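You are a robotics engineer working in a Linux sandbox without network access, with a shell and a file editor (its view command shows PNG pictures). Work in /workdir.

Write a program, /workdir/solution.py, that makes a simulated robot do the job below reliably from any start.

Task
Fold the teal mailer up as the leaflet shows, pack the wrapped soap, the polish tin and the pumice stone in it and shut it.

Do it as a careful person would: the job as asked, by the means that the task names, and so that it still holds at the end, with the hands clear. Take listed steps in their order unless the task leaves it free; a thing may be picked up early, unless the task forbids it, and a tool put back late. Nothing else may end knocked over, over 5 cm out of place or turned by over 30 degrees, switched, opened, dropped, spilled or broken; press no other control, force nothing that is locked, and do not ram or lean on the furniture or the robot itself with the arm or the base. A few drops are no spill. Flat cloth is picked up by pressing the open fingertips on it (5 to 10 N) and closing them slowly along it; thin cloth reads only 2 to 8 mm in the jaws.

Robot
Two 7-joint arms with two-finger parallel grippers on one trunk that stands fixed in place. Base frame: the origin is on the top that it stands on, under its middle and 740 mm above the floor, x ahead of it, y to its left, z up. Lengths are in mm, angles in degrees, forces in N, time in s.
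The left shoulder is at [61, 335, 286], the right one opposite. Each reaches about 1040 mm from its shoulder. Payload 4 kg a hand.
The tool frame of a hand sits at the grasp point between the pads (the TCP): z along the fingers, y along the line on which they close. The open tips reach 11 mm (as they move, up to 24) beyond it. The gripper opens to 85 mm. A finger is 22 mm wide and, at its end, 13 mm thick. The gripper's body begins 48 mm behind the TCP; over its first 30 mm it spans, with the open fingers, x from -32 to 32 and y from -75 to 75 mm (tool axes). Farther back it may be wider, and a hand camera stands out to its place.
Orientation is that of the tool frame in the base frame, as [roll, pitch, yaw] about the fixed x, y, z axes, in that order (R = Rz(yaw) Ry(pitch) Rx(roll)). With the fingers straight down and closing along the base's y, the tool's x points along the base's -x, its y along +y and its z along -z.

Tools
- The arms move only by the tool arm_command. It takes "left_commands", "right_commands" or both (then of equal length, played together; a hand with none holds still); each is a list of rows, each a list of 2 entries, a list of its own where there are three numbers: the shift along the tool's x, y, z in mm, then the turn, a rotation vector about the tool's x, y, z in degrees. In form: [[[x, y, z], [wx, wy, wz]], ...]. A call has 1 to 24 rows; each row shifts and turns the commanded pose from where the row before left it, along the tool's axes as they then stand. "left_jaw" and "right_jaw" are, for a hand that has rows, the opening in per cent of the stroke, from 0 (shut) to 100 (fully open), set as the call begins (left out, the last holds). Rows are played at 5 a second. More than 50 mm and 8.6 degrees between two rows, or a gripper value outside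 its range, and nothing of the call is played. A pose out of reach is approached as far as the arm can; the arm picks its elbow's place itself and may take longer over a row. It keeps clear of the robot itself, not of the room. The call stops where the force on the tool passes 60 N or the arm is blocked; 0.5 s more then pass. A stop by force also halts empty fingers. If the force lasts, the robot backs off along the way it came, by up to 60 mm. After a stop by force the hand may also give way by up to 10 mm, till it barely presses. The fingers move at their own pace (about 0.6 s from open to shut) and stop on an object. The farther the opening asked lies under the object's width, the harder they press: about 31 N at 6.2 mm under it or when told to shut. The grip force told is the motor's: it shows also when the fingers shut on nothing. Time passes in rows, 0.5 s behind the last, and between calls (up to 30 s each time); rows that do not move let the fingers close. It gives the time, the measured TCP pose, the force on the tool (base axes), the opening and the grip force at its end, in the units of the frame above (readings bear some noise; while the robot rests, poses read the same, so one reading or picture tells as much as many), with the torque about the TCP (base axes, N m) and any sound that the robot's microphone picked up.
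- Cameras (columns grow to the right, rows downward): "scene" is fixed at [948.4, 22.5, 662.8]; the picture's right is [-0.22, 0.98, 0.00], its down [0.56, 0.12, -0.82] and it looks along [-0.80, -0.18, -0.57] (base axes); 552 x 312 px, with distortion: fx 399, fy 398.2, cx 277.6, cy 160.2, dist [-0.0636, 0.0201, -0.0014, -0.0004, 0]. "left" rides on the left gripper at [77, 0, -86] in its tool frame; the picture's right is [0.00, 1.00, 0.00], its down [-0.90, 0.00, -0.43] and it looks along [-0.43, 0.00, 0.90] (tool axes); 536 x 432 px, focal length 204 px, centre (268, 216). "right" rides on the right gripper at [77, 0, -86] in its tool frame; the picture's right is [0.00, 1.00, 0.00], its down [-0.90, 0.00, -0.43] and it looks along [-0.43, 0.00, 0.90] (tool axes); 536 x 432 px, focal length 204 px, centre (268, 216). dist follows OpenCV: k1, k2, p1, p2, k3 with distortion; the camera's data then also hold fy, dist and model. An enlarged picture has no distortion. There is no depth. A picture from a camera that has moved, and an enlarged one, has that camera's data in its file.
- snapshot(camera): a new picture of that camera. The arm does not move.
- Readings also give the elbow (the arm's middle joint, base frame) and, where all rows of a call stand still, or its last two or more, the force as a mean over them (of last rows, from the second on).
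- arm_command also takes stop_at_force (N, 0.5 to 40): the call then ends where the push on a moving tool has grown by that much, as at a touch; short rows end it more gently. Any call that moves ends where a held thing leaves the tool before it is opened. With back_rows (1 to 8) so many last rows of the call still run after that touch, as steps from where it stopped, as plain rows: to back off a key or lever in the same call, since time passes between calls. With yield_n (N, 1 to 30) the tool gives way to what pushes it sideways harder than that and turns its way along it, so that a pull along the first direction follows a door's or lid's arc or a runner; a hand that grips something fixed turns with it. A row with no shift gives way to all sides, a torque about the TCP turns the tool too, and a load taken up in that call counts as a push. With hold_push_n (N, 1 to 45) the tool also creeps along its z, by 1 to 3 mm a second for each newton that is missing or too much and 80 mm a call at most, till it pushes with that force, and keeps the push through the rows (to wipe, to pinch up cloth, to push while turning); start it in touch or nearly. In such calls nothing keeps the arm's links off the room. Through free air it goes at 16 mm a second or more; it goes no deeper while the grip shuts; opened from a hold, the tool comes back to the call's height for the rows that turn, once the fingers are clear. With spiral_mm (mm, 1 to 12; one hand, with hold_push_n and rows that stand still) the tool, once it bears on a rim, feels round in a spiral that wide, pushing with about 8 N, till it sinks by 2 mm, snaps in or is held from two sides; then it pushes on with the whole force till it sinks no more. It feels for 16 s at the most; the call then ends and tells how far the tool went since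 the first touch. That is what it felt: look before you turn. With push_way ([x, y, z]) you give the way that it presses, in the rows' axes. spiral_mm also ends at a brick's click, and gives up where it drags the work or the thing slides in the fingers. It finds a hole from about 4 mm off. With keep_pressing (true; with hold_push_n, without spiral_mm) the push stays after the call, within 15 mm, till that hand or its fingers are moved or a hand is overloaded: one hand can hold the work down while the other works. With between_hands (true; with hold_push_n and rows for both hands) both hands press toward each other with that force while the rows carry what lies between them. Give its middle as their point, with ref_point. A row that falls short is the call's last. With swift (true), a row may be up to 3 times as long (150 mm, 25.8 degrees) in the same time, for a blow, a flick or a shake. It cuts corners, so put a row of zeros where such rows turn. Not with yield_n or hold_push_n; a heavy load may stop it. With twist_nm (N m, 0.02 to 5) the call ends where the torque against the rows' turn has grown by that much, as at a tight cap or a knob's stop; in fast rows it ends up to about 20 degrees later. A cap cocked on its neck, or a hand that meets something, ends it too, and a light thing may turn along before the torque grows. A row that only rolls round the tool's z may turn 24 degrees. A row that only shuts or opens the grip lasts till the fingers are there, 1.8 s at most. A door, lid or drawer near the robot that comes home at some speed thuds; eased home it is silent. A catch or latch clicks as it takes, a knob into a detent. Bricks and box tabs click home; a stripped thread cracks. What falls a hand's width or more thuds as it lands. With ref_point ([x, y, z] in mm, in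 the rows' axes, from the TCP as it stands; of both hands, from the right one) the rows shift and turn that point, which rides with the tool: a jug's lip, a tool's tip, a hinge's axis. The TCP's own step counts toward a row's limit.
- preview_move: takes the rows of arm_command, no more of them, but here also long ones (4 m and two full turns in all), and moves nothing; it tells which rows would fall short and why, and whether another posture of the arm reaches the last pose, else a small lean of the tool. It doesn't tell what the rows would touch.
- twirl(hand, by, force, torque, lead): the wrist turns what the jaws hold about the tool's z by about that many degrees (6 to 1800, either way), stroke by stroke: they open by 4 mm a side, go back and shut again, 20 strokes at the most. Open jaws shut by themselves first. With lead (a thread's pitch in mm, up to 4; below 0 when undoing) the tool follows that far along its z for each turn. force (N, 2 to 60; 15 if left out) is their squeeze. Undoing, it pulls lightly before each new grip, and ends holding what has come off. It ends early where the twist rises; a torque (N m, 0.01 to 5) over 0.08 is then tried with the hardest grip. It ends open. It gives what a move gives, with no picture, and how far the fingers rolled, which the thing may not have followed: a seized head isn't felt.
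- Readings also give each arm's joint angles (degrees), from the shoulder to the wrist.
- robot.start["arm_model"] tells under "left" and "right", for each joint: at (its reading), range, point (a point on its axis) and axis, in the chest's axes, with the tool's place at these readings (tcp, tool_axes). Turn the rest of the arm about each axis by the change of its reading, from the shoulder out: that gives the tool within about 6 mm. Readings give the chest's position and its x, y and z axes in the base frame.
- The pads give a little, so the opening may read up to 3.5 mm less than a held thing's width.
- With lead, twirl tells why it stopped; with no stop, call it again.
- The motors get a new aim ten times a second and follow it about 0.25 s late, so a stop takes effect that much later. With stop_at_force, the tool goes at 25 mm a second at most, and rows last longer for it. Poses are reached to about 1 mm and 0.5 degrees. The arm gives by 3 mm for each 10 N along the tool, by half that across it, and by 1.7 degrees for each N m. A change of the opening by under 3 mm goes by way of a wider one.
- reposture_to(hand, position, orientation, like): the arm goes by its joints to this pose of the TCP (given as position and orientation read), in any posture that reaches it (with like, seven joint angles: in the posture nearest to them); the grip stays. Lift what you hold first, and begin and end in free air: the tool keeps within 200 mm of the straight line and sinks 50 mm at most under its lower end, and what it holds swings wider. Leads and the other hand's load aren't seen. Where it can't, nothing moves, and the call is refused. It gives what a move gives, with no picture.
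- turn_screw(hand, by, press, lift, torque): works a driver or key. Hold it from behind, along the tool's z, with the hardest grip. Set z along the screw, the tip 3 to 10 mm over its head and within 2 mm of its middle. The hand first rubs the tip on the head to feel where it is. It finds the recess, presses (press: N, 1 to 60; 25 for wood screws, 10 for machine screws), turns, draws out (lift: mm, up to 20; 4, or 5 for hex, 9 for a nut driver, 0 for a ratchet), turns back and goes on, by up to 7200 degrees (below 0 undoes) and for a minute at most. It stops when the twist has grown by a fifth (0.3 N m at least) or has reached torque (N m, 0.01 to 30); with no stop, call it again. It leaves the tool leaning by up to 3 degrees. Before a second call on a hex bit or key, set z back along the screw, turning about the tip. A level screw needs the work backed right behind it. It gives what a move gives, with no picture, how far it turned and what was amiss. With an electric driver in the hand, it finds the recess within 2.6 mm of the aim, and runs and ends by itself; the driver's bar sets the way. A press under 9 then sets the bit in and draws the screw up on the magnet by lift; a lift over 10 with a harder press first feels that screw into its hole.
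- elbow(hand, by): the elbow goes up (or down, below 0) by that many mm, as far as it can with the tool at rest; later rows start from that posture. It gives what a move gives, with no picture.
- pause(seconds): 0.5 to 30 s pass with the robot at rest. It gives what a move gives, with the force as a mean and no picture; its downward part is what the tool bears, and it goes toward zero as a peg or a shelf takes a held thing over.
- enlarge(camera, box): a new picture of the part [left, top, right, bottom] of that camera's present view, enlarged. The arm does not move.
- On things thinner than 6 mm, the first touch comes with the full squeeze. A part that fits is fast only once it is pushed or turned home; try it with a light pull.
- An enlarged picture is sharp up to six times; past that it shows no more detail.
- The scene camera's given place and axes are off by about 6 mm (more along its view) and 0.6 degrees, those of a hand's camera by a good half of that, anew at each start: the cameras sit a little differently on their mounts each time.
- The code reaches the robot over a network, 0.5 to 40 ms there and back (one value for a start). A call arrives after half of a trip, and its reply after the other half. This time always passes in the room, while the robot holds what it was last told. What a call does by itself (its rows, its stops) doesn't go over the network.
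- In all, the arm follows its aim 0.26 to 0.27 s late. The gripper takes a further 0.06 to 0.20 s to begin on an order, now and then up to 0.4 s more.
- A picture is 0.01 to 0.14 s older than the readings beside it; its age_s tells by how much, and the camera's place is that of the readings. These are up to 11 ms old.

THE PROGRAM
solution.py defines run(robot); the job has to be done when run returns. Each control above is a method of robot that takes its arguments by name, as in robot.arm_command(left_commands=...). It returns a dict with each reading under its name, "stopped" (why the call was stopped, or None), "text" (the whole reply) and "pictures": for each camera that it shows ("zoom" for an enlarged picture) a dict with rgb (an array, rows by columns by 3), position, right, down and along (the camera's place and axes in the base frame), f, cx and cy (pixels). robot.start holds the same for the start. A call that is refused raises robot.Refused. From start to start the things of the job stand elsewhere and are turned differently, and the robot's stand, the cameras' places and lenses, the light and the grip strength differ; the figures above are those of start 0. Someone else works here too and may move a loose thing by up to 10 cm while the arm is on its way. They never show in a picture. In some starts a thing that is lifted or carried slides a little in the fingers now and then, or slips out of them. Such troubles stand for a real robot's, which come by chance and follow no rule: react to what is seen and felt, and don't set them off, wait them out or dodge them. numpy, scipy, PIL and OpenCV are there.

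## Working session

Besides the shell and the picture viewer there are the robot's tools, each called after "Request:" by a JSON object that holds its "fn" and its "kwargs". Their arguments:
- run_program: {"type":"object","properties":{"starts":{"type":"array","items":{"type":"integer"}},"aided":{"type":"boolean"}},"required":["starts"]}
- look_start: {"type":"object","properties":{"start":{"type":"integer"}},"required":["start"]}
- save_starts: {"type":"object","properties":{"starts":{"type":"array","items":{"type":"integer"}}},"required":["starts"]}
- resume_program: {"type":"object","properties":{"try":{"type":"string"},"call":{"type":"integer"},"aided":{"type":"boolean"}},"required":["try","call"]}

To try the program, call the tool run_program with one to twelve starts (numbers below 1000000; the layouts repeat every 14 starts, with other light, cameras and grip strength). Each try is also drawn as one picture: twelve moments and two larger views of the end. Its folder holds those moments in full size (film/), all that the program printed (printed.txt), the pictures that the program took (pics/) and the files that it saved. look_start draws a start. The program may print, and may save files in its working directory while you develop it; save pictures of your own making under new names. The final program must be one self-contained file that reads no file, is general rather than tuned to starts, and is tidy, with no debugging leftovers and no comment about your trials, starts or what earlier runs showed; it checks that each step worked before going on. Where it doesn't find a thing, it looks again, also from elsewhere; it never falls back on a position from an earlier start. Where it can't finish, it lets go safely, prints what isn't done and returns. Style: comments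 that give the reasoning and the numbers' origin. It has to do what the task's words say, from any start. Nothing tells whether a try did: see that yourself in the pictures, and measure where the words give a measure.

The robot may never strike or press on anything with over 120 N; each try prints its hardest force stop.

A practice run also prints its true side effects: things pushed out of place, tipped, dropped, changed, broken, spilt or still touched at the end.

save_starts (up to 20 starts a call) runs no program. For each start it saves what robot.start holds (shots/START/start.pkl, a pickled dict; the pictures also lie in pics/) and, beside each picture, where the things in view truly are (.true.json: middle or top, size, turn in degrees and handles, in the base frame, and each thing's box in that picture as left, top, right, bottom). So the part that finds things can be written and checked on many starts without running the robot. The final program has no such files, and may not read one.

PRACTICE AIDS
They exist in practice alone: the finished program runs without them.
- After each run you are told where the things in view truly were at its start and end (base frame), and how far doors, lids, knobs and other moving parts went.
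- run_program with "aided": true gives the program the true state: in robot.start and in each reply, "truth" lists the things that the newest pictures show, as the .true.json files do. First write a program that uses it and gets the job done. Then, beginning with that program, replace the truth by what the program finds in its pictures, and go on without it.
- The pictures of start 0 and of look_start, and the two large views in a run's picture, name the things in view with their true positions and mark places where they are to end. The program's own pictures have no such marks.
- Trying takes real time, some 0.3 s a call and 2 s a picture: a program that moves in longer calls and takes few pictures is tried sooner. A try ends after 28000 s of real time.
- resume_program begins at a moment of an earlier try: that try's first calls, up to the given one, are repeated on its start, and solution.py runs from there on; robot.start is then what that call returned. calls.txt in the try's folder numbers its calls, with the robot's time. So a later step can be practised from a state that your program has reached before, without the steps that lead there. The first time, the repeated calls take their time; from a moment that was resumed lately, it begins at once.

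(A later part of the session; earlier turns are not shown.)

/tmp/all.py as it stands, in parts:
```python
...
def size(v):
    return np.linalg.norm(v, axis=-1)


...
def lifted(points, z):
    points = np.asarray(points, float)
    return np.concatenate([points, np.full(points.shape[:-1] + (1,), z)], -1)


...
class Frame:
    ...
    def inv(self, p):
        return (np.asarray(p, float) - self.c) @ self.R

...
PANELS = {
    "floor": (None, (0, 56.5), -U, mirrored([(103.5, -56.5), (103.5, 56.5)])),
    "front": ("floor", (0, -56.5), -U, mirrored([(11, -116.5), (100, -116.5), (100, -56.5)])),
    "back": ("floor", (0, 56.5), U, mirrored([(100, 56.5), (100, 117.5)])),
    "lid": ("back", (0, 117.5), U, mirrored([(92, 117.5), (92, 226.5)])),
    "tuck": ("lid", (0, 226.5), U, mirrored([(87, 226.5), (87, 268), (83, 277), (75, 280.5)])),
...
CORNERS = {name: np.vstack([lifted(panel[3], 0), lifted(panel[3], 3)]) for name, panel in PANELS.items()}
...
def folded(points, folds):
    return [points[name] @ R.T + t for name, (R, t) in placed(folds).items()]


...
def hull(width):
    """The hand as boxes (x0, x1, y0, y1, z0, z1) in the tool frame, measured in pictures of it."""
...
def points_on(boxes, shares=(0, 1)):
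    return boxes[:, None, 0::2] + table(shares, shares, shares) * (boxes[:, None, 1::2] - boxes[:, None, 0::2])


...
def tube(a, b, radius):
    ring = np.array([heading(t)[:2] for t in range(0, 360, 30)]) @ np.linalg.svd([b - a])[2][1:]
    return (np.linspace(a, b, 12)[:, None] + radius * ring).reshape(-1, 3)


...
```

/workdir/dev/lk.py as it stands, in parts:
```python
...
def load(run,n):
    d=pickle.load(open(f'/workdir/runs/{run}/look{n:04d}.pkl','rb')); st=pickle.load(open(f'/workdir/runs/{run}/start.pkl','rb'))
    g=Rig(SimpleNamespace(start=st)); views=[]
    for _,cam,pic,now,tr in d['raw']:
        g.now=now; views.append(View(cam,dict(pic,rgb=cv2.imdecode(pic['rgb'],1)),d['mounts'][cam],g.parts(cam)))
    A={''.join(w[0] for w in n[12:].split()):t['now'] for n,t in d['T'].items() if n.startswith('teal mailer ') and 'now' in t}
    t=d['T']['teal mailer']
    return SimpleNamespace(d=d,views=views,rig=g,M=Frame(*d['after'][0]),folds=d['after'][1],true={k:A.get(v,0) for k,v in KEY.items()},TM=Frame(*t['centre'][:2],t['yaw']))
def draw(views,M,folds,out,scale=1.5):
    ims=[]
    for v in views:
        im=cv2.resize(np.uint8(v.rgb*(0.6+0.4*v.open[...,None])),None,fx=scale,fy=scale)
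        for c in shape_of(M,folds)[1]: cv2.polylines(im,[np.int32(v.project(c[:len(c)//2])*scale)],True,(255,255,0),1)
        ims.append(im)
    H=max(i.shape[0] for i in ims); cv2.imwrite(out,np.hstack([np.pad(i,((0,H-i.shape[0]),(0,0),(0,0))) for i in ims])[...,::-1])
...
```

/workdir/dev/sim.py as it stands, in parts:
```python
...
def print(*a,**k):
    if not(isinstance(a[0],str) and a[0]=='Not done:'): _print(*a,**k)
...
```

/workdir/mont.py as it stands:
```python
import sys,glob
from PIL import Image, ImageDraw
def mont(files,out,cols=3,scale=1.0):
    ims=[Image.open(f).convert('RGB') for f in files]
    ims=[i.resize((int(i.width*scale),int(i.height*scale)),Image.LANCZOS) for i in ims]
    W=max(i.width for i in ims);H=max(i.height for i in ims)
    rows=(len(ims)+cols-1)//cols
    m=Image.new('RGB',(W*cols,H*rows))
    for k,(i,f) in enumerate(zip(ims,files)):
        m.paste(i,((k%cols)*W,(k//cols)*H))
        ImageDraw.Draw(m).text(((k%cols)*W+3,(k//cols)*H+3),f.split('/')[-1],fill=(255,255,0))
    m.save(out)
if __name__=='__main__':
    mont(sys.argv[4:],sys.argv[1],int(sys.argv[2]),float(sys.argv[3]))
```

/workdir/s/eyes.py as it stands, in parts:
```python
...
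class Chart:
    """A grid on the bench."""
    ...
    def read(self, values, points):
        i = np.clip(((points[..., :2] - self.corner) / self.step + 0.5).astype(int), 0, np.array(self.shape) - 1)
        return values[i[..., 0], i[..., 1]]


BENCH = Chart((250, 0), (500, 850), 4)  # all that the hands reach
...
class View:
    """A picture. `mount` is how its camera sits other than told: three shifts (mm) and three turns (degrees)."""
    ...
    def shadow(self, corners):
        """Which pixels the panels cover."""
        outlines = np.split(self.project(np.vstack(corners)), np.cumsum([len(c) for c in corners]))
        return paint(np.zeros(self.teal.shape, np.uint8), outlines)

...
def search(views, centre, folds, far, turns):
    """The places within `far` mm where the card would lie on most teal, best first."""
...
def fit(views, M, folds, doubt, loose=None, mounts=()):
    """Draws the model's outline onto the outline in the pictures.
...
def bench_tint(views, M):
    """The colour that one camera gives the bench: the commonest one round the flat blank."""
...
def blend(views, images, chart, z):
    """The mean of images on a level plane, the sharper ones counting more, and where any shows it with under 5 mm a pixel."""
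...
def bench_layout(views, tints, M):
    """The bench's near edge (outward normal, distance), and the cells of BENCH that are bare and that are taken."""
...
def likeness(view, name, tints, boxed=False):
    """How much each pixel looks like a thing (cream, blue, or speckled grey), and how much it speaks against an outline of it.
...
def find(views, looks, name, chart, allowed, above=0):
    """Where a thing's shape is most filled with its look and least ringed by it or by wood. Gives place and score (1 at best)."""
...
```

View /tmp/m.png

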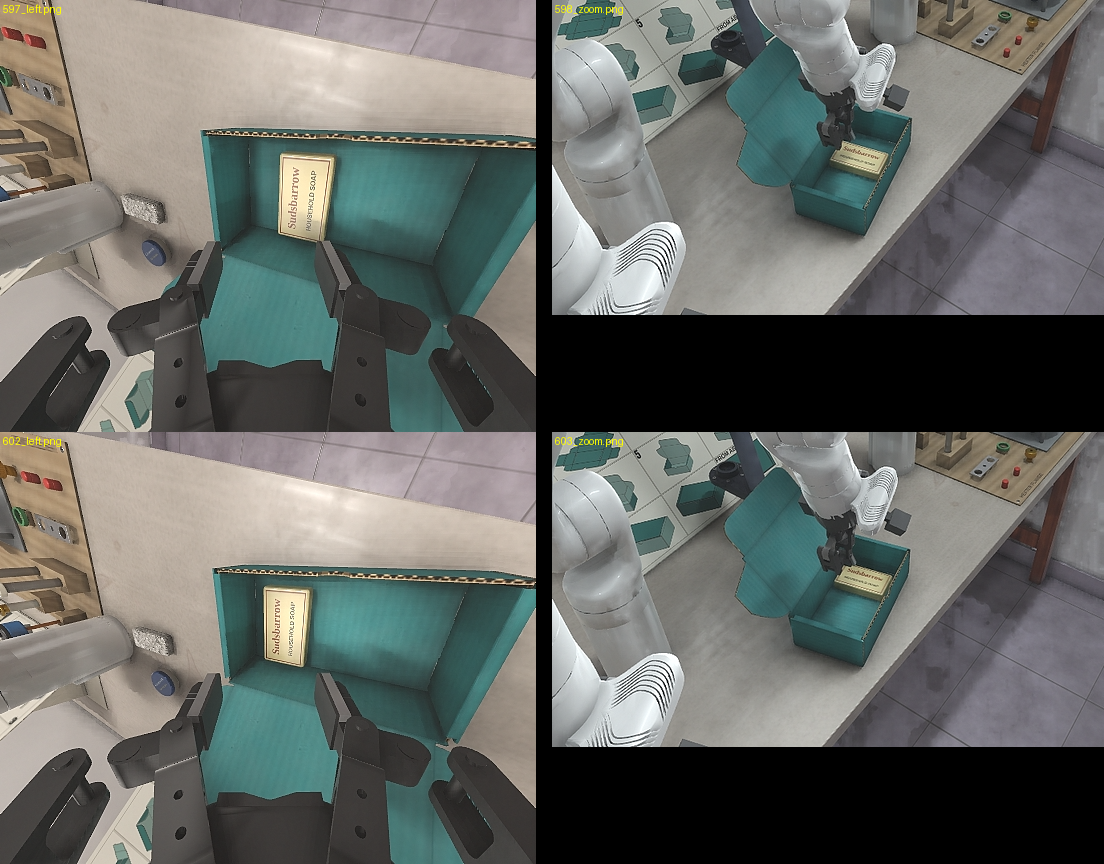

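```bash
cd /workdir && cat dev/lk.py; cat dev/tail.py | head -120; ls runs/091_start110 | head; cat runs/091_start110/pics/602_left.json | head -c 600
```

```text
# offline: how well do saved looks tell hypotheses apart
import sys,glob,time
src=''.join(open(f'/workdir/s/{f}.py').read() for f in ('geo','rig','eyes','plan','watch','handle','steps'))
exec(compile(src,'/tmp/all.py','exec')); exec(open('/workdir/dev/dbg.py').read())
KEY={'front':'fw','back':'bw','lid':'l','tuck':'tf'}
for s_,c_ in((1,'r'),(-1,'l')):
    for n_,k_ in(('front ear','fe'),('back ear','be'),('outer','ow'),('top','wt'),('inner','iw'),('wing','lw')): KEY[n_,s_]=c_+k_
def load(run,n):
    d=pickle.load(open(f'/workdir/runs/{run}/look{n:04d}.pkl','rb')); st=pickle.load(open(f'/workdir/runs/{run}/start.pkl','rb'))
    g=Rig(SimpleNamespace(start=st)); views=[]
    for _,cam,pic,now,tr in d['raw']:
        g.now=now; views.append(View(cam,dict(pic,rgb=cv2.imdecode(pic['rgb'],1)),d['mounts'][cam],g.parts(cam)))
    A={''.join(w[0] for w in n[12:].split()):t['now'] for n,t in d['T'].items() if n.startswith('teal mailer ') and 'now' in t}
    t=d['T']['teal mailer']
    return SimpleNamespace(d=d,views=views,rig=g,M=Frame(*d['after'][0]),folds=d['after'][1],true={k:A.get(v,0) for k,v in KEY.items()},TM=Frame(*t['centre'][:2],t['yaw']))
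def draw(views,M,folds,out,scale=1.5):
    ims=[]
    for v in views:
        im=cv2.resize(np.uint8(v.rgb*(0.6+0.4*v.open[...,None])),None,fx=scale,fy=scale)
        for c in shape_of(M,folds)[1]: cv2.polylines(im,[np.int32(v.project(c[:len(c)//2])*scale)],True,(255,255,0),1)
        ims.append(im)
    H=max(i.shape[0] for i in ims); cv2.imwrite(out,np.hstack([np.pad(i,((0,H-i.shape[0]),(0,0),(0,0))) for i in ims])[...,::-1])
if __name__=='__main__':
    run=sys.argv[1]
    for n in map(int,sys.argv[2:]):
        L=load(run,n); print('look',n); t=time.time()
        for name in ('front','back','lid',('front ear',1),('back ear',1),('front ear',-1),('back ear',-1),('outer',1)):
            an=np.arange(-30,111,20); m=np.array([[mismatch([v],L.M,{**L.folds,name:a}) for a in an] for v in L.views]); m0=np.array([mismatch([v],L.M,L.folds) for v in L.views])
            print(f'{KEY[name]:4} true {L.true[name]:4.0f}',*(m-m0[:,None]).round(1))
        print(m0,time.time()-t); draw(L.views,L.M,L.folds,f'/tmp/l{n}.png')

import time, sys, traceback, os
RESUME=globals().get('RESUME'); STOP=globals().get('STOP',99); N0=globals().get('N0')
LOG=open('log.txt','w',buffering=1)
def log(*a): print(*a,file=LOG)
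def short(c): return c and ' '.join(f'{k[:3]}={v}' for k,v in vars(c).items() if k not in('force','thickness'))
KEY={'front':'fw','back':'bw','lid':'l','tuck':'tf'}
for s_,c_ in((1,'r'),(-1,'l')):
    for n_,k_ in(('front ear','fe'),('back ear','be'),('outer','ow'),('top','wt'),('inner','iw'),('wing','lw')): KEY[n_,s_]=c_+k_
class Tap:
    def __init__(s,robot): s.r=robot; s.n=0; s.start=robot.start; s.Refused=robot.Refused; s.T={}; s.A={}; s.job=None; s.t=0; s.pics=0; s.take(robot.start)
    def take(s,r):
        ch=[]
        for t in r.get('truth') or []:
            s.T[t['name']]=t
            if t['name'].startswith('teal mailer ') and 'now' in t:
                k=''.join(w[0] for w in t['name'][12:].split())
                if abs(s.A.get(k,0)-t['now'])>1.5: ch.append(f"{k}={t['now']:.0f}"); s.A[k]=t['now']
        return ' '.join(ch)
    def tm(s):
        t=s.T.get('teal mailer'); M=s.job.M
        return f"dM={M.inv([*t['centre'][:2],0])[:2].round().astype(int).tolist()},{t['yaw']-M.yaw:.1f}"+(f",tilt{t['tilt']}" if t['tilt'] else '') if t and M else ''
    def __getattr__(s,name):
        f=getattr(s.r,name)
        def call(**k):
            s.n+=1
            try: r=f(**k)
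            except s.Refused as e: log(s.n,name,'REFUSED',e); raise
            ch=s.take(r); s.t=r.get('time',s.t)
            fr=[x for x in traceback.extract_stack()[:-1] if x.name not in('call','move','follow','shift','jaws','draw_near','<lambda>','<listcomp>','<genexpr>')][-1]
            if name in('arm_command','pause'):
                M=s.job.M or Frame(0,0,0); out=[]
                for h in HANDS:
                    if h+'_commands' in k or name=='pause':
                        R=Rotation.from_euler('xyz',r[h+'_orientation'],degrees=True).as_matrix(); w=r[h+'_width']
                        out.append(f"{h[0].upper()}{M.inv(r[h+'_position']+R[:,2]*tip_z(np.clip(w,0,85))).round().astype(int).tolist()} F{(np.array(r[h+'_ft_force'])@M.R).round().astype(int).tolist()} w{w:.1f}".replace(', ',',')+(f" lean{np.degrees(np.arcsin(R[:,2]@M.R))[:2].round(1)}" if fr.name=='bite' else ''))
                    elif size(np.array(r[h+'_ft_force']))>4: out.append(f"({h[0]}F{(np.array(r[h+'_ft_force'])@M.R).round().astype(int).tolist()})".replace(', ',','))
                for h in HANDS:
                    if h+'_commands' in k and not r['stopped'] and fr.name!='bear' and getattr(s,'want',{}).get(h) is not None and len(k[h+'_commands'])<24 and size(s.want[h]-r[h+'_position'])>9: out.append(f"OFF{((r[h+'_position']-s.want[h])@M.R).round().astype(int).tolist()}")
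                heard=r['text'].split('heard')[1].split('\n')[0] if 'heard' in r['text'] else ''
                log(s.n,f"{s.t:.0f}s {fr.name}",*out,s.tm(),ch,heard,('STOP '+r['stopped']) if r['stopped'] else '','REACH '+r['text'].split('as far as the arm can')[-1].split('\n')[0][:110] if 'out of reach' in r['text'] else '')
            elif name=='reposture_to' or name=='elbow' and abs(r[k['hand']+'_joint angles'][2])>12: log(s.n,name,k['hand'],np.round(r[k['hand']+'_joint angles']).astype(int).tolist(),r['stopped'] or '')
            elif name=='preview_move':
                if 'fall short' in r['text']: log(s.n,'preview',r['text'][:260].replace('\n',' '))
            elif name in('snapshot','enlarge'):
                s.pics+=1; s.job.raw.append((s.n,k['camera'],list(r['pictures'].values())[0],dict(s.job.rig.now,pictures=None,truth=None),r.get('truth')))
            return r
        return call
_mv=Rig.move
def move(s,paths,*a,**k):
    s.robot.want={h:p[-1][0] for h,p in paths.items()}; return _mv(s,paths,*a,**k)
Rig.move=move
_Job=Job
class Job(_Job):
    def __init__(s,rig):
        s.raw=[]; s.k=0; rig.robot.job=s; s.tap=rig.robot; super().__init__(rig)
    def choose(s,*a,**k):
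        t=time.process_time(); p=super().choose(*a,**k)
        log(f'   plan {p.cost:.2f} at {p.place.row[0]} {"stay" if p.place is s.M else ""} {p.hand} [{short(p.work.choice)}] hold [{p.hold and short(p.hold.choice)}] {time.process_time()-t:.1f}s'); return p
    def look(s,*h,fn=None,**k):
        n=len(s.raw); before=(s.M.row[0],dict(s.folds),set(s.locked)); t=time.process_time()
        try: return fn() if fn else super().look(*h,**k)
        finally:
            A={''.join(w[0] for w in n[12:].split()):t['now'] for n,t in s.tap.T.items() if n.startswith('teal mailer ') and 'now' in t}
            log(f'   look#{s.tap.n} {s.M.row[0]} {s.tap.tm()} share {getattr(s,"share",0):.2f}',*[f"{KEY.get(n,n)}={a:.0f}/{A.get(KEY.get(n),np.nan):.0f}" for n,a in s.folds.items() if n not in s.locked],f'{time.process_time()-t:.1f}s')
            raw=[(a,b,dict(c,rgb=cv2.imencode('.png',np.array(c['rgb']))[1]),d,e) for a,b,c,d,e in s.raw[n:]]
            pickle.dump(dict(before=before,k=k,raw=raw,T=s.tap.T,mounts=s.mounts,tints=s.tints,after=(s.M.row[0],s.folds)),open(f'look{s.tap.n:04d}.pkl','wb')); del s.raw[:]
    def note(s,name,frame):
        super().note(name,frame); t=s.tap.T.get(name)
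        if frame and t and traceback.extract_stack()[-2].name in('spot','survey'): log('   see',name,frame.row[0],'true',t['centre'],t['yaw'])
    def save(s):
        d={k:v for k,v in vars(s).items() if k not in('rig','views','scene','raw','tap','M','things','beside','bare','near','k','load','attempted','tried','res')}
        d['packed']={k:f.row[0] for k,f in s.packed.items()}
        pickle.dump((s.tap.n,d,s.M.row[0],{k:f and f.row[0] for k,f in s.things.items()},s.rig.aim,s.tap.T,s.tap.A),open(f'state{s.k:02d}.pkl','wb'))
        if not os.path.exists('world.pkl'): pickle.dump((s.beside.astype(np.float16),s.bare,s.near),open('world.pkl','wb'))
    def restore(s,d,k):
        s.tap.n,v,M,things,aim,s.tap.T,s.tap.A=pickle.load(open(f'/workdir/{d}/state{k:02d}.pkl','rb')); vars(s).update(v); s.M=Frame(*M); s.rig.aim=aim; pk=fixp(s.packed); s.packed={}
        b,s.bare,s.near=pickle.load(open(f'/workdir/{d}/world.pkl','rb')); s.beside=np.float32(b if b.shape[-1]==len(OBSTACLES) else np.insert(b,3,999,-1))
        for n,r in things.items(): s.note(n,None if r is None else Frame(*r))
        s.scene.mount=s.mounts['scene']; s.packed=pk
    def complete(s,stage):
        s.g=getattr(s,'g',0)+1
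        if RESUME and not getattr(s,'res',0):
            if s.g<pickle.load(open(f'/workdir/{RESUME[0]}/state{RESUME[1]:02d}.pkl','rb'))[1]['g']: return True
            s.restore(*RESUME); s.k=RESUME[1]-1; s.res=1
        if s.g>STOP: return False
        return super().complete(stage)
    def attempt(s,step):
        s.k+=1
        if s.bare is not None: s.save()
        log(f'=== {s.k} {step.name} call {s.tap.n} t {s.tap.t:.0f} cpu {time.process_time():.0f}'); return super().attempt(step)
    def reassess(s):
        s.look(fn=super().reassess)
    def slid(s,*a):
        r=super().slid(*a); t=s.tap.T[a[0]]; log('   slid',r.round(1),'true',(np.array(t['centre'])-s.rig.pose(s.rig.loaded)[0]).round(),t.get('tilt')); return r
    def inspect(s,*a):
        super().inspect(*a); log('   lies',s.packed.get(a[0]) and s.packed[a[0]].row[0]); t=s.tap.T.get('teal mailer'); M=Frame(*t['centre'][:2],t['yaw'])
        log('   packed',*[(n[-5:],M.inv([*s.tap.T[n]['centre'][:2],0])[:2].round().tolist(),s.tap.T[n]['centre'][2:],round(s.tap.T[n]['yaw']-M.yaw)) for n in s.packed])
    def recover(s,*a):
        log('FAILED',sys.exc_info()[1]); return super().recover(*a)
_run=run
def run(robot):
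    if RESUME:
        s=pickle.load(open(f'/workdir/{RESUME[0]}/start.pkl','rb'))
        for k in('arm_model','chest axes','chest position','pictures'): robot.start[k]=s[k]
    pickle.dump(robot.start,open('start.pkl','wb'))
    tap=Tap(robot)
    try: _run(tap)
    finally: print('calls',tap.n,'pics',tap.pics,'t',round(tap.t),'cpu',round(time.process_time()))
calls.txt
film
film.png
pics
printed.txt
solution.py
{"position": [324.5, -54.1, 219.7], "right": [0.2237, -0.878, -0.4231], "down": [-0.8287, -0.3999, 0.3916], "along": [-0.5131, 0.263, -0.8171], "f": 203.8, "cx": 268.0, "cy": 216.0, "age_s": 0.022}
```

```bash
cd /workdir && cat s/plan.py
```

```text
# ----------------------------------------------------------------- planning
# What hands and card keep clear of: its height, how much it leans away, the least margin, the margin beyond that which
# costs nothing, and the cost of coming closer than the least. The neighbours' boards are low, but rods up to 150 mm
# stand on them. Goods that are in the way can be set aside.
OBSTACLES = {
    "feet": (350, 0, 8, 25, np.inf), "mast": (900, 0, 8, 25, np.inf), "mast's foot": (95, 0, 5, 20, np.inf),
    "room": (900, 0, 5, 20, np.inf), "leaflets": (900, 0.4, 5, 20, np.inf), "boards": (35, 0, 3, 15, np.inf),
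    "rods": (165, 0, 0, 25, 1.5), **{name: (18, 0, 3, 12, 1.2) for name in THINGS},
}
TOP, LEAN, LEAST, AMPLE, PRICE = np.array(list(OBSTACLES.values()), np.float32).T
LOAD = np.array([(-50, 50, -30, 30, -5, 45)])  # any of the goods in the jaws, as a box in the tool frame


def shortfall(margin, ample):
    """The cost of a margin: none if it is ample, 1 at 0, endless below."""
    return np.where(margin < 0, np.inf, np.maximum(0, 1 - margin / ample) ** 2)


def crowding(margins):
    return np.where(margins < 0, PRICE, np.minimum(PRICE / 2, 1) * np.maximum(0, 1 - margins / AMPLE) ** 2).sum(-1)


def cheapest(costs, extra):
    """The index at which a cost and its extra, which is slow to work out, are least. None if all are endless."""
    least, best = np.inf, None
    for index in zip(*np.unravel_index(np.argsort(costs, None)[:1500], costs.shape)):
        if costs[index] >= least:
            break
        total = costs[index] + extra(*index)
        if total < least:
            least, best = total, index
    return best


def lowest(points):
    """All obstacles stand on the bench, so that only the lowest point over each spot counts."""
    return thinned(points[np.argsort(points[:, 2])], (10, 10, 1e4))


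def stacked(poses):
    return np.array([p for p, _ in poses]), np.array([R for _, R in poses])


def arm_gap(a, b):
    """The distance between the middles of two arms, less their 50 mm radius. The grippers are left to hand_gap."""
    apart = size(a[..., :, None, :] - b[..., None, :, :])
    apart[..., -3:, -3:] = np.inf
    return apart.min((-1, -2)) - 100


def hand_gap(a, a_width, b, b_width):
    if size((a[0] - 80 * a[1][:, 2]) - (b[0] - 80 * b[1][:, 2])) > 290:
        return 30
    return min(gap(a, hull(a_width), skin(b, b_width)), gap(b, hull(b_width), skin(a, a_width)))


class Option:
    """One way for a hand to do a step. Each frame is a pose on the work, the opening, and the folds that it makes.

    The first frame is in free air. `grip` names the hold that the option takes, if any."""

    def __init__(self, frames, cost=0, choice=None, grip=None):
        self.frames, self.cost, self.choice, self.grip = frames, np.full(2, 1.0) * cost, choice, grip
        self.p, self.R = stacked([frame[0] for frame in frames])

    def cloud(self):
        return lowest(np.vstack([skin(pose, width) for pose, width, _ in self.frames]))

    def at(self, places):
        return spread(places, self.p), spins(places)[:, None] @ self.R

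    def poses(self, frame):
        return [frame.pose(pose) for pose, _, _ in self.frames]


def options(frames, cost, grip=lambda c: None, **choices):
    """An option for each combination of the choices; its frames, cost and grip are functions of the combination."""
    combinations = [SimpleNamespace(**dict(zip(choices, values))) for values in itertools.product(*choices.values())]
    return [Option(frames(c), cost(c), c, grip(c)) for c in combinations]


class Space:
    """What stands where, and which places, poses and paths have room."""

    def __init__(self, rig):
        self.rig, self.M, self.folds, self.things = rig, None, {}, {}
        self.grips, self.tried, self.dead_ends = dict.fromkeys(HANDS), [], []
        self.normal, self.edge, self.bare = U, np.inf, None
        self.beside = np.full(BENCH.shape + (len(OBSTACLES),), 999, np.float32)
        plate = np.maximum(MAST_PLATE[0, 0:4:2] - BENCH.xy, BENCH.xy - MAST_PLATE[0, 1:4:2]).max(-1)
        self.mark("feet", np.min([size(BENCH.xy - s[:2]) for s in rig.shoulder.values()], 0) - 50)
        self.mark("mast", from_mast(lifted(BENCH.xy, 50)) - 22)
        self.mark("mast's foot", np.minimum(size(BENCH.xy) - 52, plate))
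        # Until the bench has been looked at, the hands stay high and ahead.
        self.mark("leaflets", BENCH.xy[..., 0] - 170)
        self.mark("rods", -1)

    def mark(self, name, distance):
        self.beside[..., list(OBSTACLES).index(name)] = distance

    def note(self, name, frame):
        """Notes where one of the goods lies on the bench; None while it doesn't."""
        self.things[name] = frame
        self.mark(name, footprint(name, frame.inv(lifted(BENCH.xy, 0))) if frame else 999)

    def depth(self, points):
        """How far in from the bench's edge."""
        return self.edge - points[..., :2] @ self.normal[:2]

    def margins(self, points):
        z = np.float32(points[..., 2:])
        return np.maximum(BENCH.read(self.beside, points) + z * LEAN, z - TOP).min(-2, initial=999) - LEAST

    def card_margins(self, places, points):
        flat, raised = (self.margins(spread(places, lowest(points[(points[:, 2] < 6) == low]))) for low in (True, False))
        flat[:, :3] = np.maximum(flat[:, :3], AMPLE[:3] / 2)  # flat card slides under the robot's feet
        return np.minimum(flat, raised)

    def cover(self, places, name):
        """From 0 to 1: how much the raised card is in the way of a hand that comes for a thing."""
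        points = card(self.folds)
        raised = spread(places, lowest(points[points[:, 2] > 25]))
        return ramp(size(raised[..., :2] - self.things[name].c[:2]).min(1, initial=999), 90, 0)

    def arm(self, hand, p, R):
        return links(self.rig.shoulder[hand], p, R)

    def arm_margins(self, hand, p, R):
        """From the arm's limits, between its links and the mast, and from the sector behind its shoulder."""
        shoulder = self.rig.shoulder[hand]
        outward = np.degrees(np.arctan2((p[..., 1] - shoulder[1]) * np.sign(shoulder[1]), p[..., 0] - shoulder[0]))
        return np.stack([slack(shoulder, p, R), from_mast(self.arm(hand, p, R)).min(-1) - 78, 4 * (118 - abs(outward - 12))], -1)

    def rate(self, option, places):
        """What an option costs each hand at each place, from the arm's limits, what stands around, and ways not found."""
        p, R = option.at(places)
        costs = np.array([shortfall(self.arm_margins(hand, p, R).min(1), 30).sum(1) for hand in HANDS])
        some = np.isfinite(costs).any(0)
        costs[:, some] += crowding(self.margins(spread(places[some], option.cloud)))
        for hand, (q, Q) in self.dead_ends:  # a degree counts like 2 mm
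            costs[HANDS.index(hand)] += 2.5 * ramp(size(p[:, 0] - q) + 80 * size(size(R[:, 0] - Q)), 170, 50)
        return costs + option.cost[:, None]

    def regrasp(self, option):
        return np.array([0.25 * bool(option.grip and option.grip != self.grips[hand]) for hand in HANDS])[:, None]

    def places(self, shuffle=0):
        """Where the mailer may be brought, cheapest first, with the cost of that. The flat blank can't be turned.

        Each `shuffle` shifts the grid by another part of a step, so that a narrow gap is found at last."""
        part = shuffle * np.array([0.62, 0.41, 0.27]) % 1
        if self.folds.get("front", 0) < 45:
            places = self.M.row + table(range(-150, 151, 15), range(-150, 151, 15), [0]) + part * (15, 15, 0)
            costs = 0.8 + self.M.off(places) / 200
        else:
            depth, along, turn = (table(range(20, 220, 13), range(-480, 481, 24), range(-90, 91, 15)) - part * (13, 24, 15)).T
            centres = np.outer(self.edge - depth, self.normal) + np.outer(along, np.cross(Z, self.normal))
            places = np.column_stack([centres[:, :2], bearing(self.normal) + 90 + turn])
            costs = 0.35 + self.M.off(places) / 700
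        return places[np.argsort(costs)], np.sort(costs)

    def choose(self, works, holds, give=5, overhang=0, shared=None, spacing=np.inf, reluctance=0, shunned=(), exposed=()):
        """The cheapest place of the mailer, hand, working option and holding option.

        The hand's body may push flaps aside by `give` mm, and the floor may jut over the bench's edge by `overhang`.
        The hold lasts for the first `shared` frames; the hands should be within `spacing` of each other in u.
        Any move of the mailer costs `reluctance` more, and so does the neighbourhood of the `shunned` places.
        The card had better not cover the goods, least of all the `exposed` ones."""
        rest = card(self.folds)
        swept = [state[size(state - rest) > 4] for state in (card({**self.folds, **folds}) for _, _, folds in works[0].frames)]
        moving, held = thinned(np.vstack(swept), 6), thinned(np.vstack([rest, *swept[:shared]]), 6)

        @functools.cache
        def fitting(option):
            """What it costs on the card itself."""
            if option in works:
                margin = give - 1.5 + min(gap(pose, hull(width)[FINGERS:], card({**self.folds, **folds}))
                                          for pose, width, folds in option.frames)
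                cost = 4 - margin / 2 if -1.5 * give < margin < 0 else shortfall(margin, 5 + give)  # at need, flaps give farther
                return cost + 0.5 * self.tried.count(option.choice)
            return shortfall(gap(option.frames[-1][0], hull(option.frames[-1][1])[FINGERS:], held) - 1.5, 5)

        @functools.cache
        def together(work, hold):
            least = 30
            for pose, width, _ in sorted(work.frames[:shared], key=lambda frame: size(frame[0][0] - hold.p[-1]))[:5]:
                least = min(least, hand_gap(pose, width, *hold.frames[-1][:2])) if least > 6 else least
            return shortfall(least - 6, 20) + ((work.p[0, 0] - hold.p[-1, 0]) / spacing) ** 2

        def rated(group, places, limit):
            costs = np.full((len(group), 2, len(places)), np.inf)
            for i, option in enumerate(group):
                if option.cost.min() < limit:
                    costs[i] = self.rate(option, places) + self.regrasp(option)
                    costs[i] += fitting(option) if costs[i].min() < limit else np.inf
            return costs

        best = SimpleNamespace(cost=np.inf)
        floor = sum(min(option.cost.min() for option in group) for group in (works, holds) if group)
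        places, moves = self.places(len(shunned) + len(self.tried))
        batches = [(places[i:i + 400], moves[i:i + 400] + reluctance) for i in range(0, len(places), 400)]
        for places, base in [(self.M.row, np.zeros(1))] + batches:
            if base[0] + floor > best.cost - 0.15:
                break
            stays, support = base[0] == 0, self.depth(spread(places, CORNERS["floor"])).min(1) + overhang - 8
            base = base + shortfall(support, 14)
            base += crowding(self.card_margins(places, moving if stays else np.vstack([rest, moving])))
            base += sum(2 * ramp(place.off(places), 140, 40) for place in shunned)
            base += sum((3 if name in exposed else 0.5) * self.cover(places, name) for name in THINGS if self.things[name])
            places, base = (values[base + floor < best.cost] for values in (places, base))
            if not len(places):
                continue
            limit = best.cost - base.min()
            work_costs, hold_costs = rated(works, places, limit) + base, 0 * base[None, None]
            if holds and work_costs.min() < best.cost:
                hold_costs = rated(holds, places, best.cost - work_costs.min())[:, ::-1]
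            bounds = work_costs.min(0) + hold_costs.min(0)
            for h, i in zip(*np.unravel_index(np.argsort(bounds, None)[:40], bounds.shape)):
                if bounds[h, i] >= best.cost:
                    break
                hand, place = HANDS[h], self.M if stays else Frame(*places[i])
                if not holds:
                    work = works[work_costs[:, h, i].argmin()]
                    best = SimpleNamespace(cost=bounds[h, i], place=place, hand=hand, work=work, hold=None)
                    break
                costs = work_costs[:, h, i, None] + hold_costs[:, h, i]
                for w, k in zip(*np.unravel_index(np.argsort(costs, None)[:300], costs.shape)):
                    if costs[w, k] >= best.cost:
                        break
                    cost = costs[w, k] + together(works[w], holds[k])
                    if cost < best.cost:
                        mine, theirs = self.arm(hand, *works[w].at(place.row)), self.arm(other(hand), *holds[k].at(place.row))
                        crossed = (theirs[0, -1, -1, 1] - mine[0, :shared, -1, 1]) * (1, -1)[h]
                        cost += shortfall(arm_gap(mine[0, :shared], theirs[0, -1]).min() - 10, 50) + max(0, crossed.max()) / 70
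                    if cost < best.cost:
                        best = SimpleNamespace(cost=cost, place=place, hand=hand, work=works[w], hold=holds[k])
        if best.cost == np.inf:
            raise Failed("there is no room for it")
        best.moving = moving
        return best

    def free(self, hand, path, width, care):
        """Whether a hand gets along a path with that share of its margins. Near an end, the margins there will do."""
        rig, partner = self.rig, other(hand)
        poses = [rig.aim[hand]] + between(rig.aim[hand], path, 30, 10)
        p, R = stacked(poses)
        boxes = np.vstack([hull(width), LOAD]) if rig.loaded == hand else hull(width)
        points = np.vstack([skin_at(round(width)), *points_on(boxes[-1:])])

        def kept(margins, ample):
            margins = np.reshape(margins, (len(p), -1))
            near = [margins[end] - 2 + np.maximum(0, size(p - p[end]) - 100)[:, None] / 4 for end in (0, -1)]
            return (margins >= np.minimum(ample * care, np.minimum(*near))).all()

        if not (kept(self.arm_margins(hand, p, R), 5) and kept(self.margins(points @ R.transpose(0, 2, 1) + p[:, None]), 12)
                and kept(arm_gap(self.arm(hand, p, R), self.arm(partner, *rig.aim[partner])), 15)
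                and (rig.loaded != hand or kept(self.depth(p), 25))):
            return False
        cardboard = self.M.out(card(self.folds)) if self.M else np.zeros((0, 3))
        theirs = rig.aim[partner], rig.width(partner)
        return kept([(gap(pose, boxes, cardboard), hand_gap(pose, width, *theirs)) for pose in poses], 15)

    def ways(self, hand, goal):
        """Paths to a pose: draw back, swing round the shoulder at some height with the wrist rolling evenly, come in."""
        shoulder = self.rig.shoulder[hand]

        def raised(pose, height, backward):
            way = -pose[1][:, 2] if backward else Z
            return shifted(pose, way * max(0, height - pose[0][2]) / way[2])

        def polar(p, R):
            return np.array([bearing(p - shoulder), size((p - shoulder)[:2]), p[2], posture(shoulder, p, R)[2], *R[:, 2]])

        def from_polar(around, far, z, roll, *down):
            p, across = shoulder * (1, 1, 0) + heading(around) * far + Z * z, unit(np.cross(V, down))
            R = np.column_stack([across, np.cross(unit(down), across), unit(down)])
            return p, R @ rot(Z, posture(shoulder, p, R)[2] - roll)

        def swing(heights, backward, bulge):
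            a, b = map(raised, (self.rig.aim[hand], goal), heights, backward)
            rows = np.linspace(polar(*a), polar(*b), 7) + np.outer(sn(np.linspace(0, 180, 7)), (*bulge, 0, 0, 0, 0))
            return [a, *(from_polar(*row) for row in rows[1:-1]), b, goal]

        yield [goal]
        for bulge, height, *backward in itertools.product((0, 80, -70, 170), (130, 190, 250, 320), (1, 0), (1, 0)):
            path = swing((height, height), backward, (0, bulge, 0))
            yield from [path[:1] + path[-2:], path][bool(bulge):]
        rng = np.random.default_rng(0)  # at the limit of its reach, the arm gets round the lid by few ways only
        for _ in range(80):
            yield swing(rng.uniform(90, 300, 2), rng.integers(0, 2, 2), rng.uniform((-20, -120, 0), (20, 120, 70)))

    def draw_near(self, hand, goal, jaws, halts=2):
        """Follows a free path to a pose, all but its last stretch. False if there is none."""
        rig, half, width = self.rig, [], jaws.get(hand, self.rig.width(hand))
        paths = (path for care in (1, 0.3) for path in self.ways(hand, goal) if self.free(hand, path, width, care))
        for path in itertools.islice(paths, 4):
            if rig.reaches(hand, path[:-1] or path):
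                rig.swing(hand, path[:-1], jaws)
                return True
            half = max(half, path[:len(path) // 2], key=len)
        if not (halts and half and rig.reaches(hand, half)):
            return False
        rig.swing(hand, half, {})  # a long swing may twist the arm against a stop, unless it is straightened on the way
        return self.draw_near(hand, goal, jaws, halts - 1)

    def travel(self, hand, poses, width=None):
        """Takes a hand through free air to the first of some poses, in a posture from which it can follow the rest."""
        rig = self.rig
        up = [shifted(rig.aim[hand], Z * max(0, 270 - rig.aim[hand][0][2]))]
        if rig.flipped(hand) and self.free(hand, up, rig.width(hand), 0.3) and rig.reaches(hand, up):
            rig.move({hand: up})
        rig.straighten(hand)
        jaws = {} if width is None else {hand: width}
        if not (self.draw_near(hand, poses[0], jaws) and rig.reaches(hand, poses)):
            self.dead_ends.append((hand, poses[0]))
            raise NoWay(f"the {hand} hand finds no way")
        rig.move({hand: poses[:1]}, jaws=jaws)
        rig.settle(hand)
        rig.straighten(hand)
        rig.trail[hand] = [poses[0]]

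    def go_to_best(self, hand, places, height, costs):
        """Takes a hand, upright and at that height, to the cheapest of some places that it finds a way to."""
        upright = Option([((Z * height, tool(0)), 85, {})])
        for _ in range(4):
            totals = costs + self.rate(upright, places)[HANDS.index(hand)]
            with contextlib.suppress(NoWay):
                if totals.min() < np.inf:
                    return self.travel(hand, upright.poses(Frame(*places[totals.argmin()])))
        raise NoWay(f"the {hand} hand finds no free place")

    def make_way(self, hand, poses, room=190):
        """Parks a hand above the lid's height, clear of the poses that the other one is about to take."""
        rig, partner = self.rig, other(hand)
        p, R = stacked([rig.aim[partner]] + between(rig.aim[partner], poses, 60, 30))
        theirs = cKDTree(np.vstack([p, *self.arm(partner, p, R)]))

        def distance(p, R):
            return theirs.query(np.concatenate([p[:, None], self.arm(hand, p, R)[:, 4:]], 1))[0].min(1)

        if distance(*stacked([rig.aim[hand]]))[0] > room and rig.aim[hand][0][2] > 240:
            return
        around, far, turn = table(range(-75, 76, 15), (370, 440, 510), (-60, 0, 60)).T
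        places = np.column_stack([rig.shoulder[hand][:2] + np.column_stack([far * cs(around), far * sn(around)]), around + turn])
        p = lifted(places[:, :2], 270)
        costs = 6 * np.maximum(0, 1 - distance(p, spins(places) @ tool(0)) / (room + 70))
        costs += (size(p - rig.aim[hand][0]) + abs(wrap(places[:, 2] - bearing(rig.aim[hand][1][:, 0])))) / 900
        if self.M:  # out of the scene camera's way
            sight = cKDTree(np.linspace(self.M.c, rig.robot.start["pictures"]["scene"]["position"], 30))
            costs += 0.6 * np.maximum(0, 1 - sight.query(p + 80 * Z)[0] / 220)
        self.go_to_best(hand, places, 270, costs)
```

```bash
cd /workdir && cat > dev/fin.py <<'EOF'
# offline tools for runs of the final build (pics only)
import sys,glob,json,os; A=sys.argv[1:]; __name__='x'; exec(open('/workdir/dev/lk.py').read())
SH={'left':np.array([61,335,286.]),'right':np.array([61,-335,286.])}
def mkview(f,mounts,width=85):
    cam=f.split('_')[-1][:-5]; cam='scene' if cam=='zoom' else cam
    p=json.load(open(f)); p['rgb']=cv2.imread(f[:-4]+'png')[...,::-1]
    parts=[tube(Z*0,Z*55,52),tube(np.array([-25,0,55]),np.array([-115,0,700]),30)]+[tube(s*(1,1,0),s,52) for s in SH.values()]
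    if cam!='scene':
        r,dn,al=(np.array(p[k]) for k in('right','down','along')); R=np.column_stack([-.9*dn-.43*al,r,-.43*dn+.9*al]); q=np.array(p['position'])-R@(77,0,-86)
        parts+=list(points_on(hull(width)[:-5])@R.T+q)
    return View(cam,p,mounts[cam],parts)
def calibrate(d):
    c=d+'/cal.pkl'
    if os.path.exists(c): return pickle.load(open(c,'rb'))
    mounts={k:np.zeros(6) for k in('left','right','scene')}; views=[]
    for f in sorted(glob.glob(d+'/pics/*.json')):
        if 'true' in f or os.path.basename(f).startswith('000'): continue
        views.append(mkview(f,mounts))
        if sum(v.camera=='scene' for v in views)==2: break
    teal=ndimage.uniform_filter(blend(views,[v.teal for v in views],BENCH,0)[0],260//BENCH.step); teal[BENCH.xy[...,0]<60]=0
    guess=search(views[-7:],lifted(BENCH.xy.reshape(-1,2)[teal.argmax()],0),{},130,range(0,360,10))[0]
    tol=np.array([6,6,10,.6,.6,.6]); M,_,share=fit(views[-7:],guess,{},12,mounts=[(m,tol*(1 if k=='scene' else .6)) for k,m in mounts.items()])
    tints={k:bench_tint([v for v in views if v.camera==k],M) for k in mounts}
    normal,edge,bare,taken=bench_layout(views,tints,M)
    out=dict(mounts=mounts,tints=tints,M=M.row[0],normal=normal,edge=edge,bare=bare,taken=taken,share=share); pickle.dump(out,open(c,'wb')); return out
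def pic(d,n,cal,width=85): return mkview([f for f in glob.glob(f'{d}/pics/{n:03d}_*.json') if 'true' not in f][0],cal['mounts'],width)
BOX={'front':90,'back':84,'lid':-25}
for s in(1,-1): BOX.update({('outer',s):90,('top',s):81,('inner',s):99,('front ear',s):90,('back ear',s):90})
LOCKED=set(BOX)-{'lid'}
EOF
cat > /tmp/t.py <<'EOF'
exec(open('/workdir/dev/fin.py').read())
d='runs/091_start110'; cal=calibrate(d); print(cal['M'],cal['share'],cal['mounts'])
views=[pic(d,597,cal,58),pic(d,598,cal)]
M=search(views,np.array([280,-50,0]),BOX,132,range(40,140,8))[0]
for ns in((597,598),(602,603)):
    views=[pic(d,ns[0],cal,58),pic(d,ns[1],cal)]
    for k in range(2):
        M,folds,share=fit(views,M,BOX,8 if k==0 else 4,{'lid':4}); print(M.row,share,folds['lid'])
    draw(views,M,folds,f'/tmp/f{ns[0]}.png',1.2)
    v=views[0]; panels=dict(zip(PANELS,folded(CORNERS,folds))); v.open*=v.shadow([M.out(panels[w]) for w in LOCKED-{'back'}])==0
    centre=M.out(54*U); name='wrapped soap'
    fr,score=find([v],[likeness(v,name,cal['tints'],True)],name,Chart(centre,94,4),size(BENCH.xy-centre[:2])<30,3)
    print('soap',M.inv(fr.c),fr.yaw-M.yaw,score)
EOF
python3 /tmp/t.py; python3 mont.py /tmp/m.png 1 1.0 /tmp/f597.png /tmp/f602.png
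```

```text
[184.8 -97.2  94.8] 0.9657534246575342 {'left': array([ 1.4,  1. ,  4.3, -0.3,  0.1,  0.2]), 'right': array([ 1.4,  2.6, 11.3, -0.4,  0.1, -0.1]), 'scene': array([ 2.6,  2. ,  3.4, -0.2,  0.3, -0.3])}
[[197.8 -50.3 131.5]] 0.15591397849462366 -20.04017953779153
[[197.7 -53.9 132.5]] 0.1589041095890411 -19.335516455959556
soap [ 27.8 -16.7   0. ] 2.4506237015982038 0.24825124442577362
[[205.9 -48.5 125.9]] 0.15157894736842106 -20.17925883492749
[[208.4 -45.2 122.6]] 0.17410714285714285 -20.96092812846157
soap [ 47.2 -21.8   0. ] -12.577359009442887 0.6468329802155495
```

View /tmp/m.png

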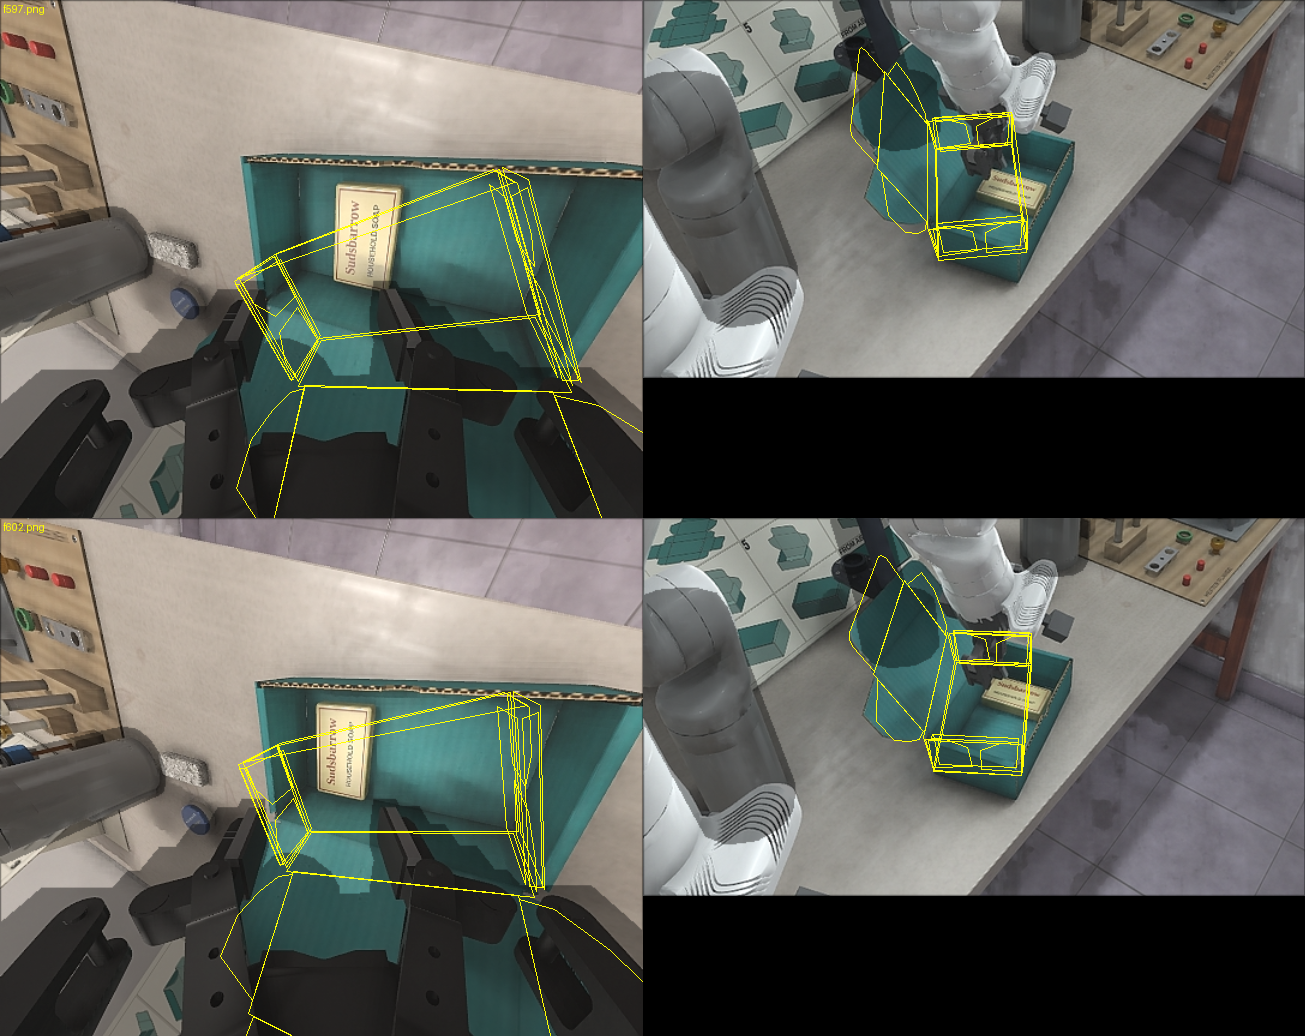

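```bash
cd /workdir && sed -i 's/^M=search.*/M=min((fit(views,Frame(x,y,a),BOX,10)[0] for x in(220,240,260) for y in(-80,-55,-30) for a in(95,108)),key=lambda m:mismatch(views,m,BOX))/' /tmp/t.py && python3 /tmp/t.py; python3 mont.py /tmp/m.png 1 1.0 /tmp/f597.png /tmp/f602.png
```

```text
[184.8 -97.2  94.8] 0.9657534246575342 {'left': array([ 1.4,  1. ,  4.3, -0.3,  0.1,  0.2]), 'right': array([ 1.4,  2.6, 11.3, -0.4,  0.1, -0.1]), 'scene': array([ 2.6,  2. ,  3.4, -0.2,  0.3, -0.3])}
[[246.4 -51.  104.4]] 0.7716346153846154 -29.98831930691214
[[246.4 -51.  104.4]] 0.7727272727272727 -29.98384276112265
soap [26.6  6.   0. ] -90.39000997961669 0.7023100405931473
[[246.6 -51.  104.5]] 0.7960088691796009 -30.295453338258596
[[246.6 -51.  104.5]] 0.797752808988764 -30.291351708949392
soap [49.5 10.5  0. ] -90.47550886846932 0.6369674950838089
```

View /tmp/m.png

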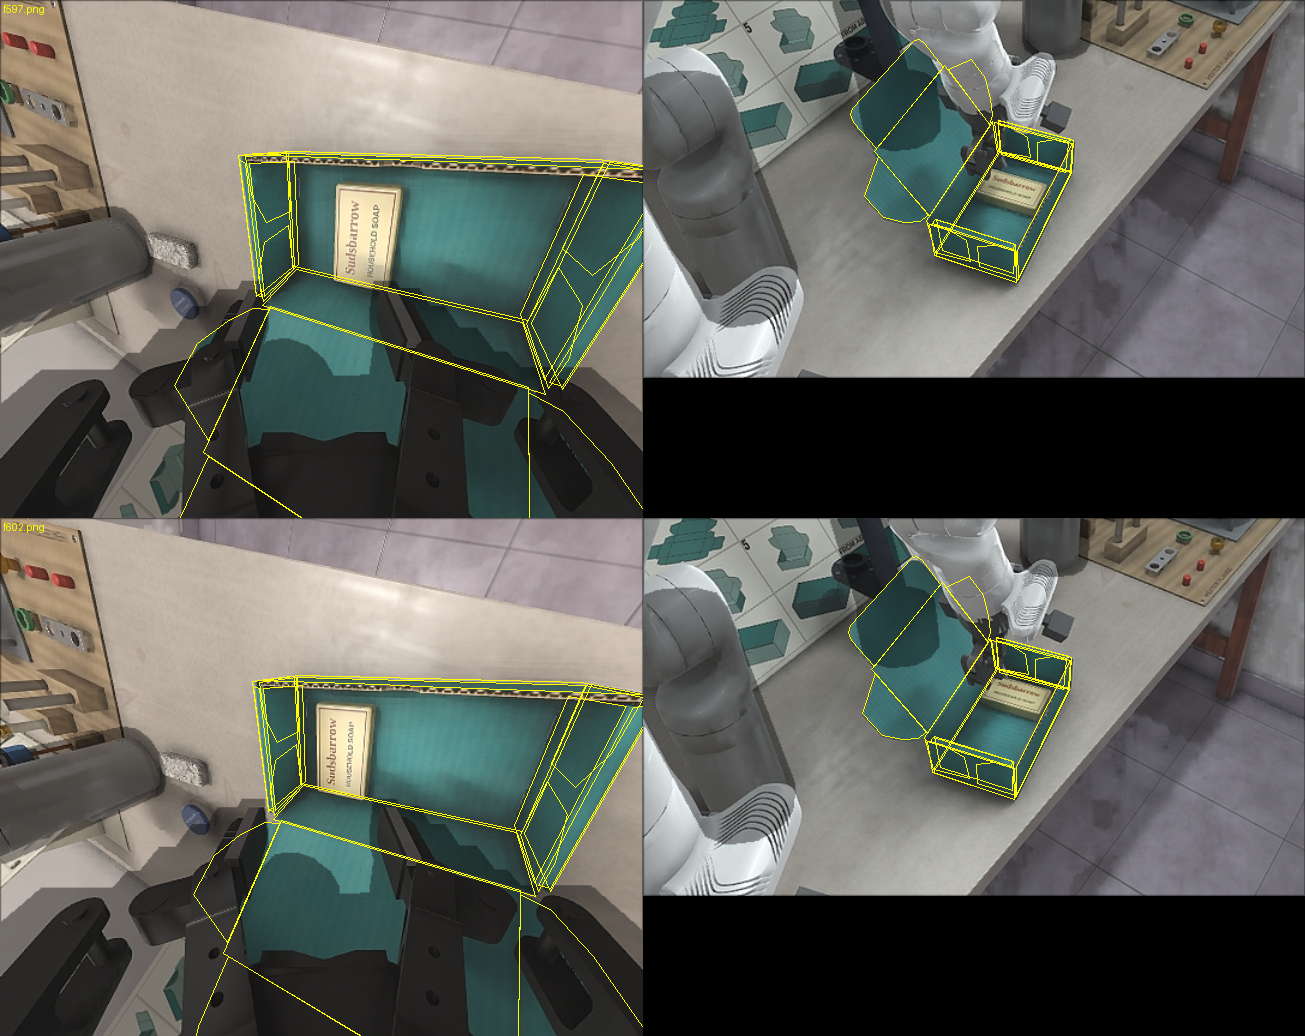

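```bash
cd /workdir && ls runs/091_start110/pics | grep png | awk -F_ '$1>603' | tr '\n' ' ' | cut -c1-900; cat >> /tmp/t.py <<'EOF'
for ns in((659,660),(664,665)):
    views=[pic(d,ns[0],cal,58),pic(d,ns[1],cal)]
    for k in range(2):
        M,folds,share=fit(views,M,folds,8 if k==0 else 4,{'lid':4}); print(M.row,share,folds['lid'])
    draw(views,M,folds,f'/tmp/f{ns[0]}.png',1.2)
    v=views[0]; panels=dict(zip(PANELS,folded(CORNERS,folds))); v.open*=v.shadow([M.out(panels[w]) for w in LOCKED-{'back'}])==0
    centre=M.out(54*U); name='wrapped soap'
    fr,score=find([v],[likeness(v,name,cal['tints'],True)],name,Chart(centre,94,4),size(BENCH.xy-centre[:2])<30,3)
    print('soap',M.inv(fr.c),fr.yaw-M.yaw,score, M.inv(v.position))
EOF
python3 /tmp/t.py | tail -6; python3 mont.py /tmp/m.png 1 1.0 /tmp/f659.png /tmp/f664.png
```

```text
612_left.png 617_left.png 624_left.png 635_right.png 640_right.png 646_right.png 647_scene.png 659_left.png 660_zoom.png 664_left.png 665_zoom.png 676_left.png 681_left.png 686_left.png 696_right.png 702_right.png 708_right.png 709_scene.png 724_left.png 730_left.png 736_left.png 748_right.png 753_right.png 759_right.png 760_scene.png 772_left.png 778_left.png 782_left.png 793_right.png 798_right.png 805_right.png 806_scene.png 821_left.png 828_left.png 833_left.png 844_right.png 851_right.png 857_right.png 858_scene.png 873_left.png 878_left.png 883_left.png 894_right.png 899_right.png 905_right.png 906_scene.png 
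[[246.7 -49.8 104.5]] 0.7977207977207977 -31.38205321125845
[[246.7 -49.7 104.5]] 0.7954545454545454 -31.453975486202406
soap [69.  26.1  0. ] 1.5488540841318041 0.46016547083854675 [  1.3  56.3 223.6]
[[246.5 -49.5 104.5]] 0.8274932614555256 -31.60458198915982
[[246.5 -49.5 104.5]] 0.8301886792452831 -31.609713429884888
soap [70.7 24.6  0. ] -6.503053077685891 0.4214324653148651 [  2.2  54.2 239. ]
```

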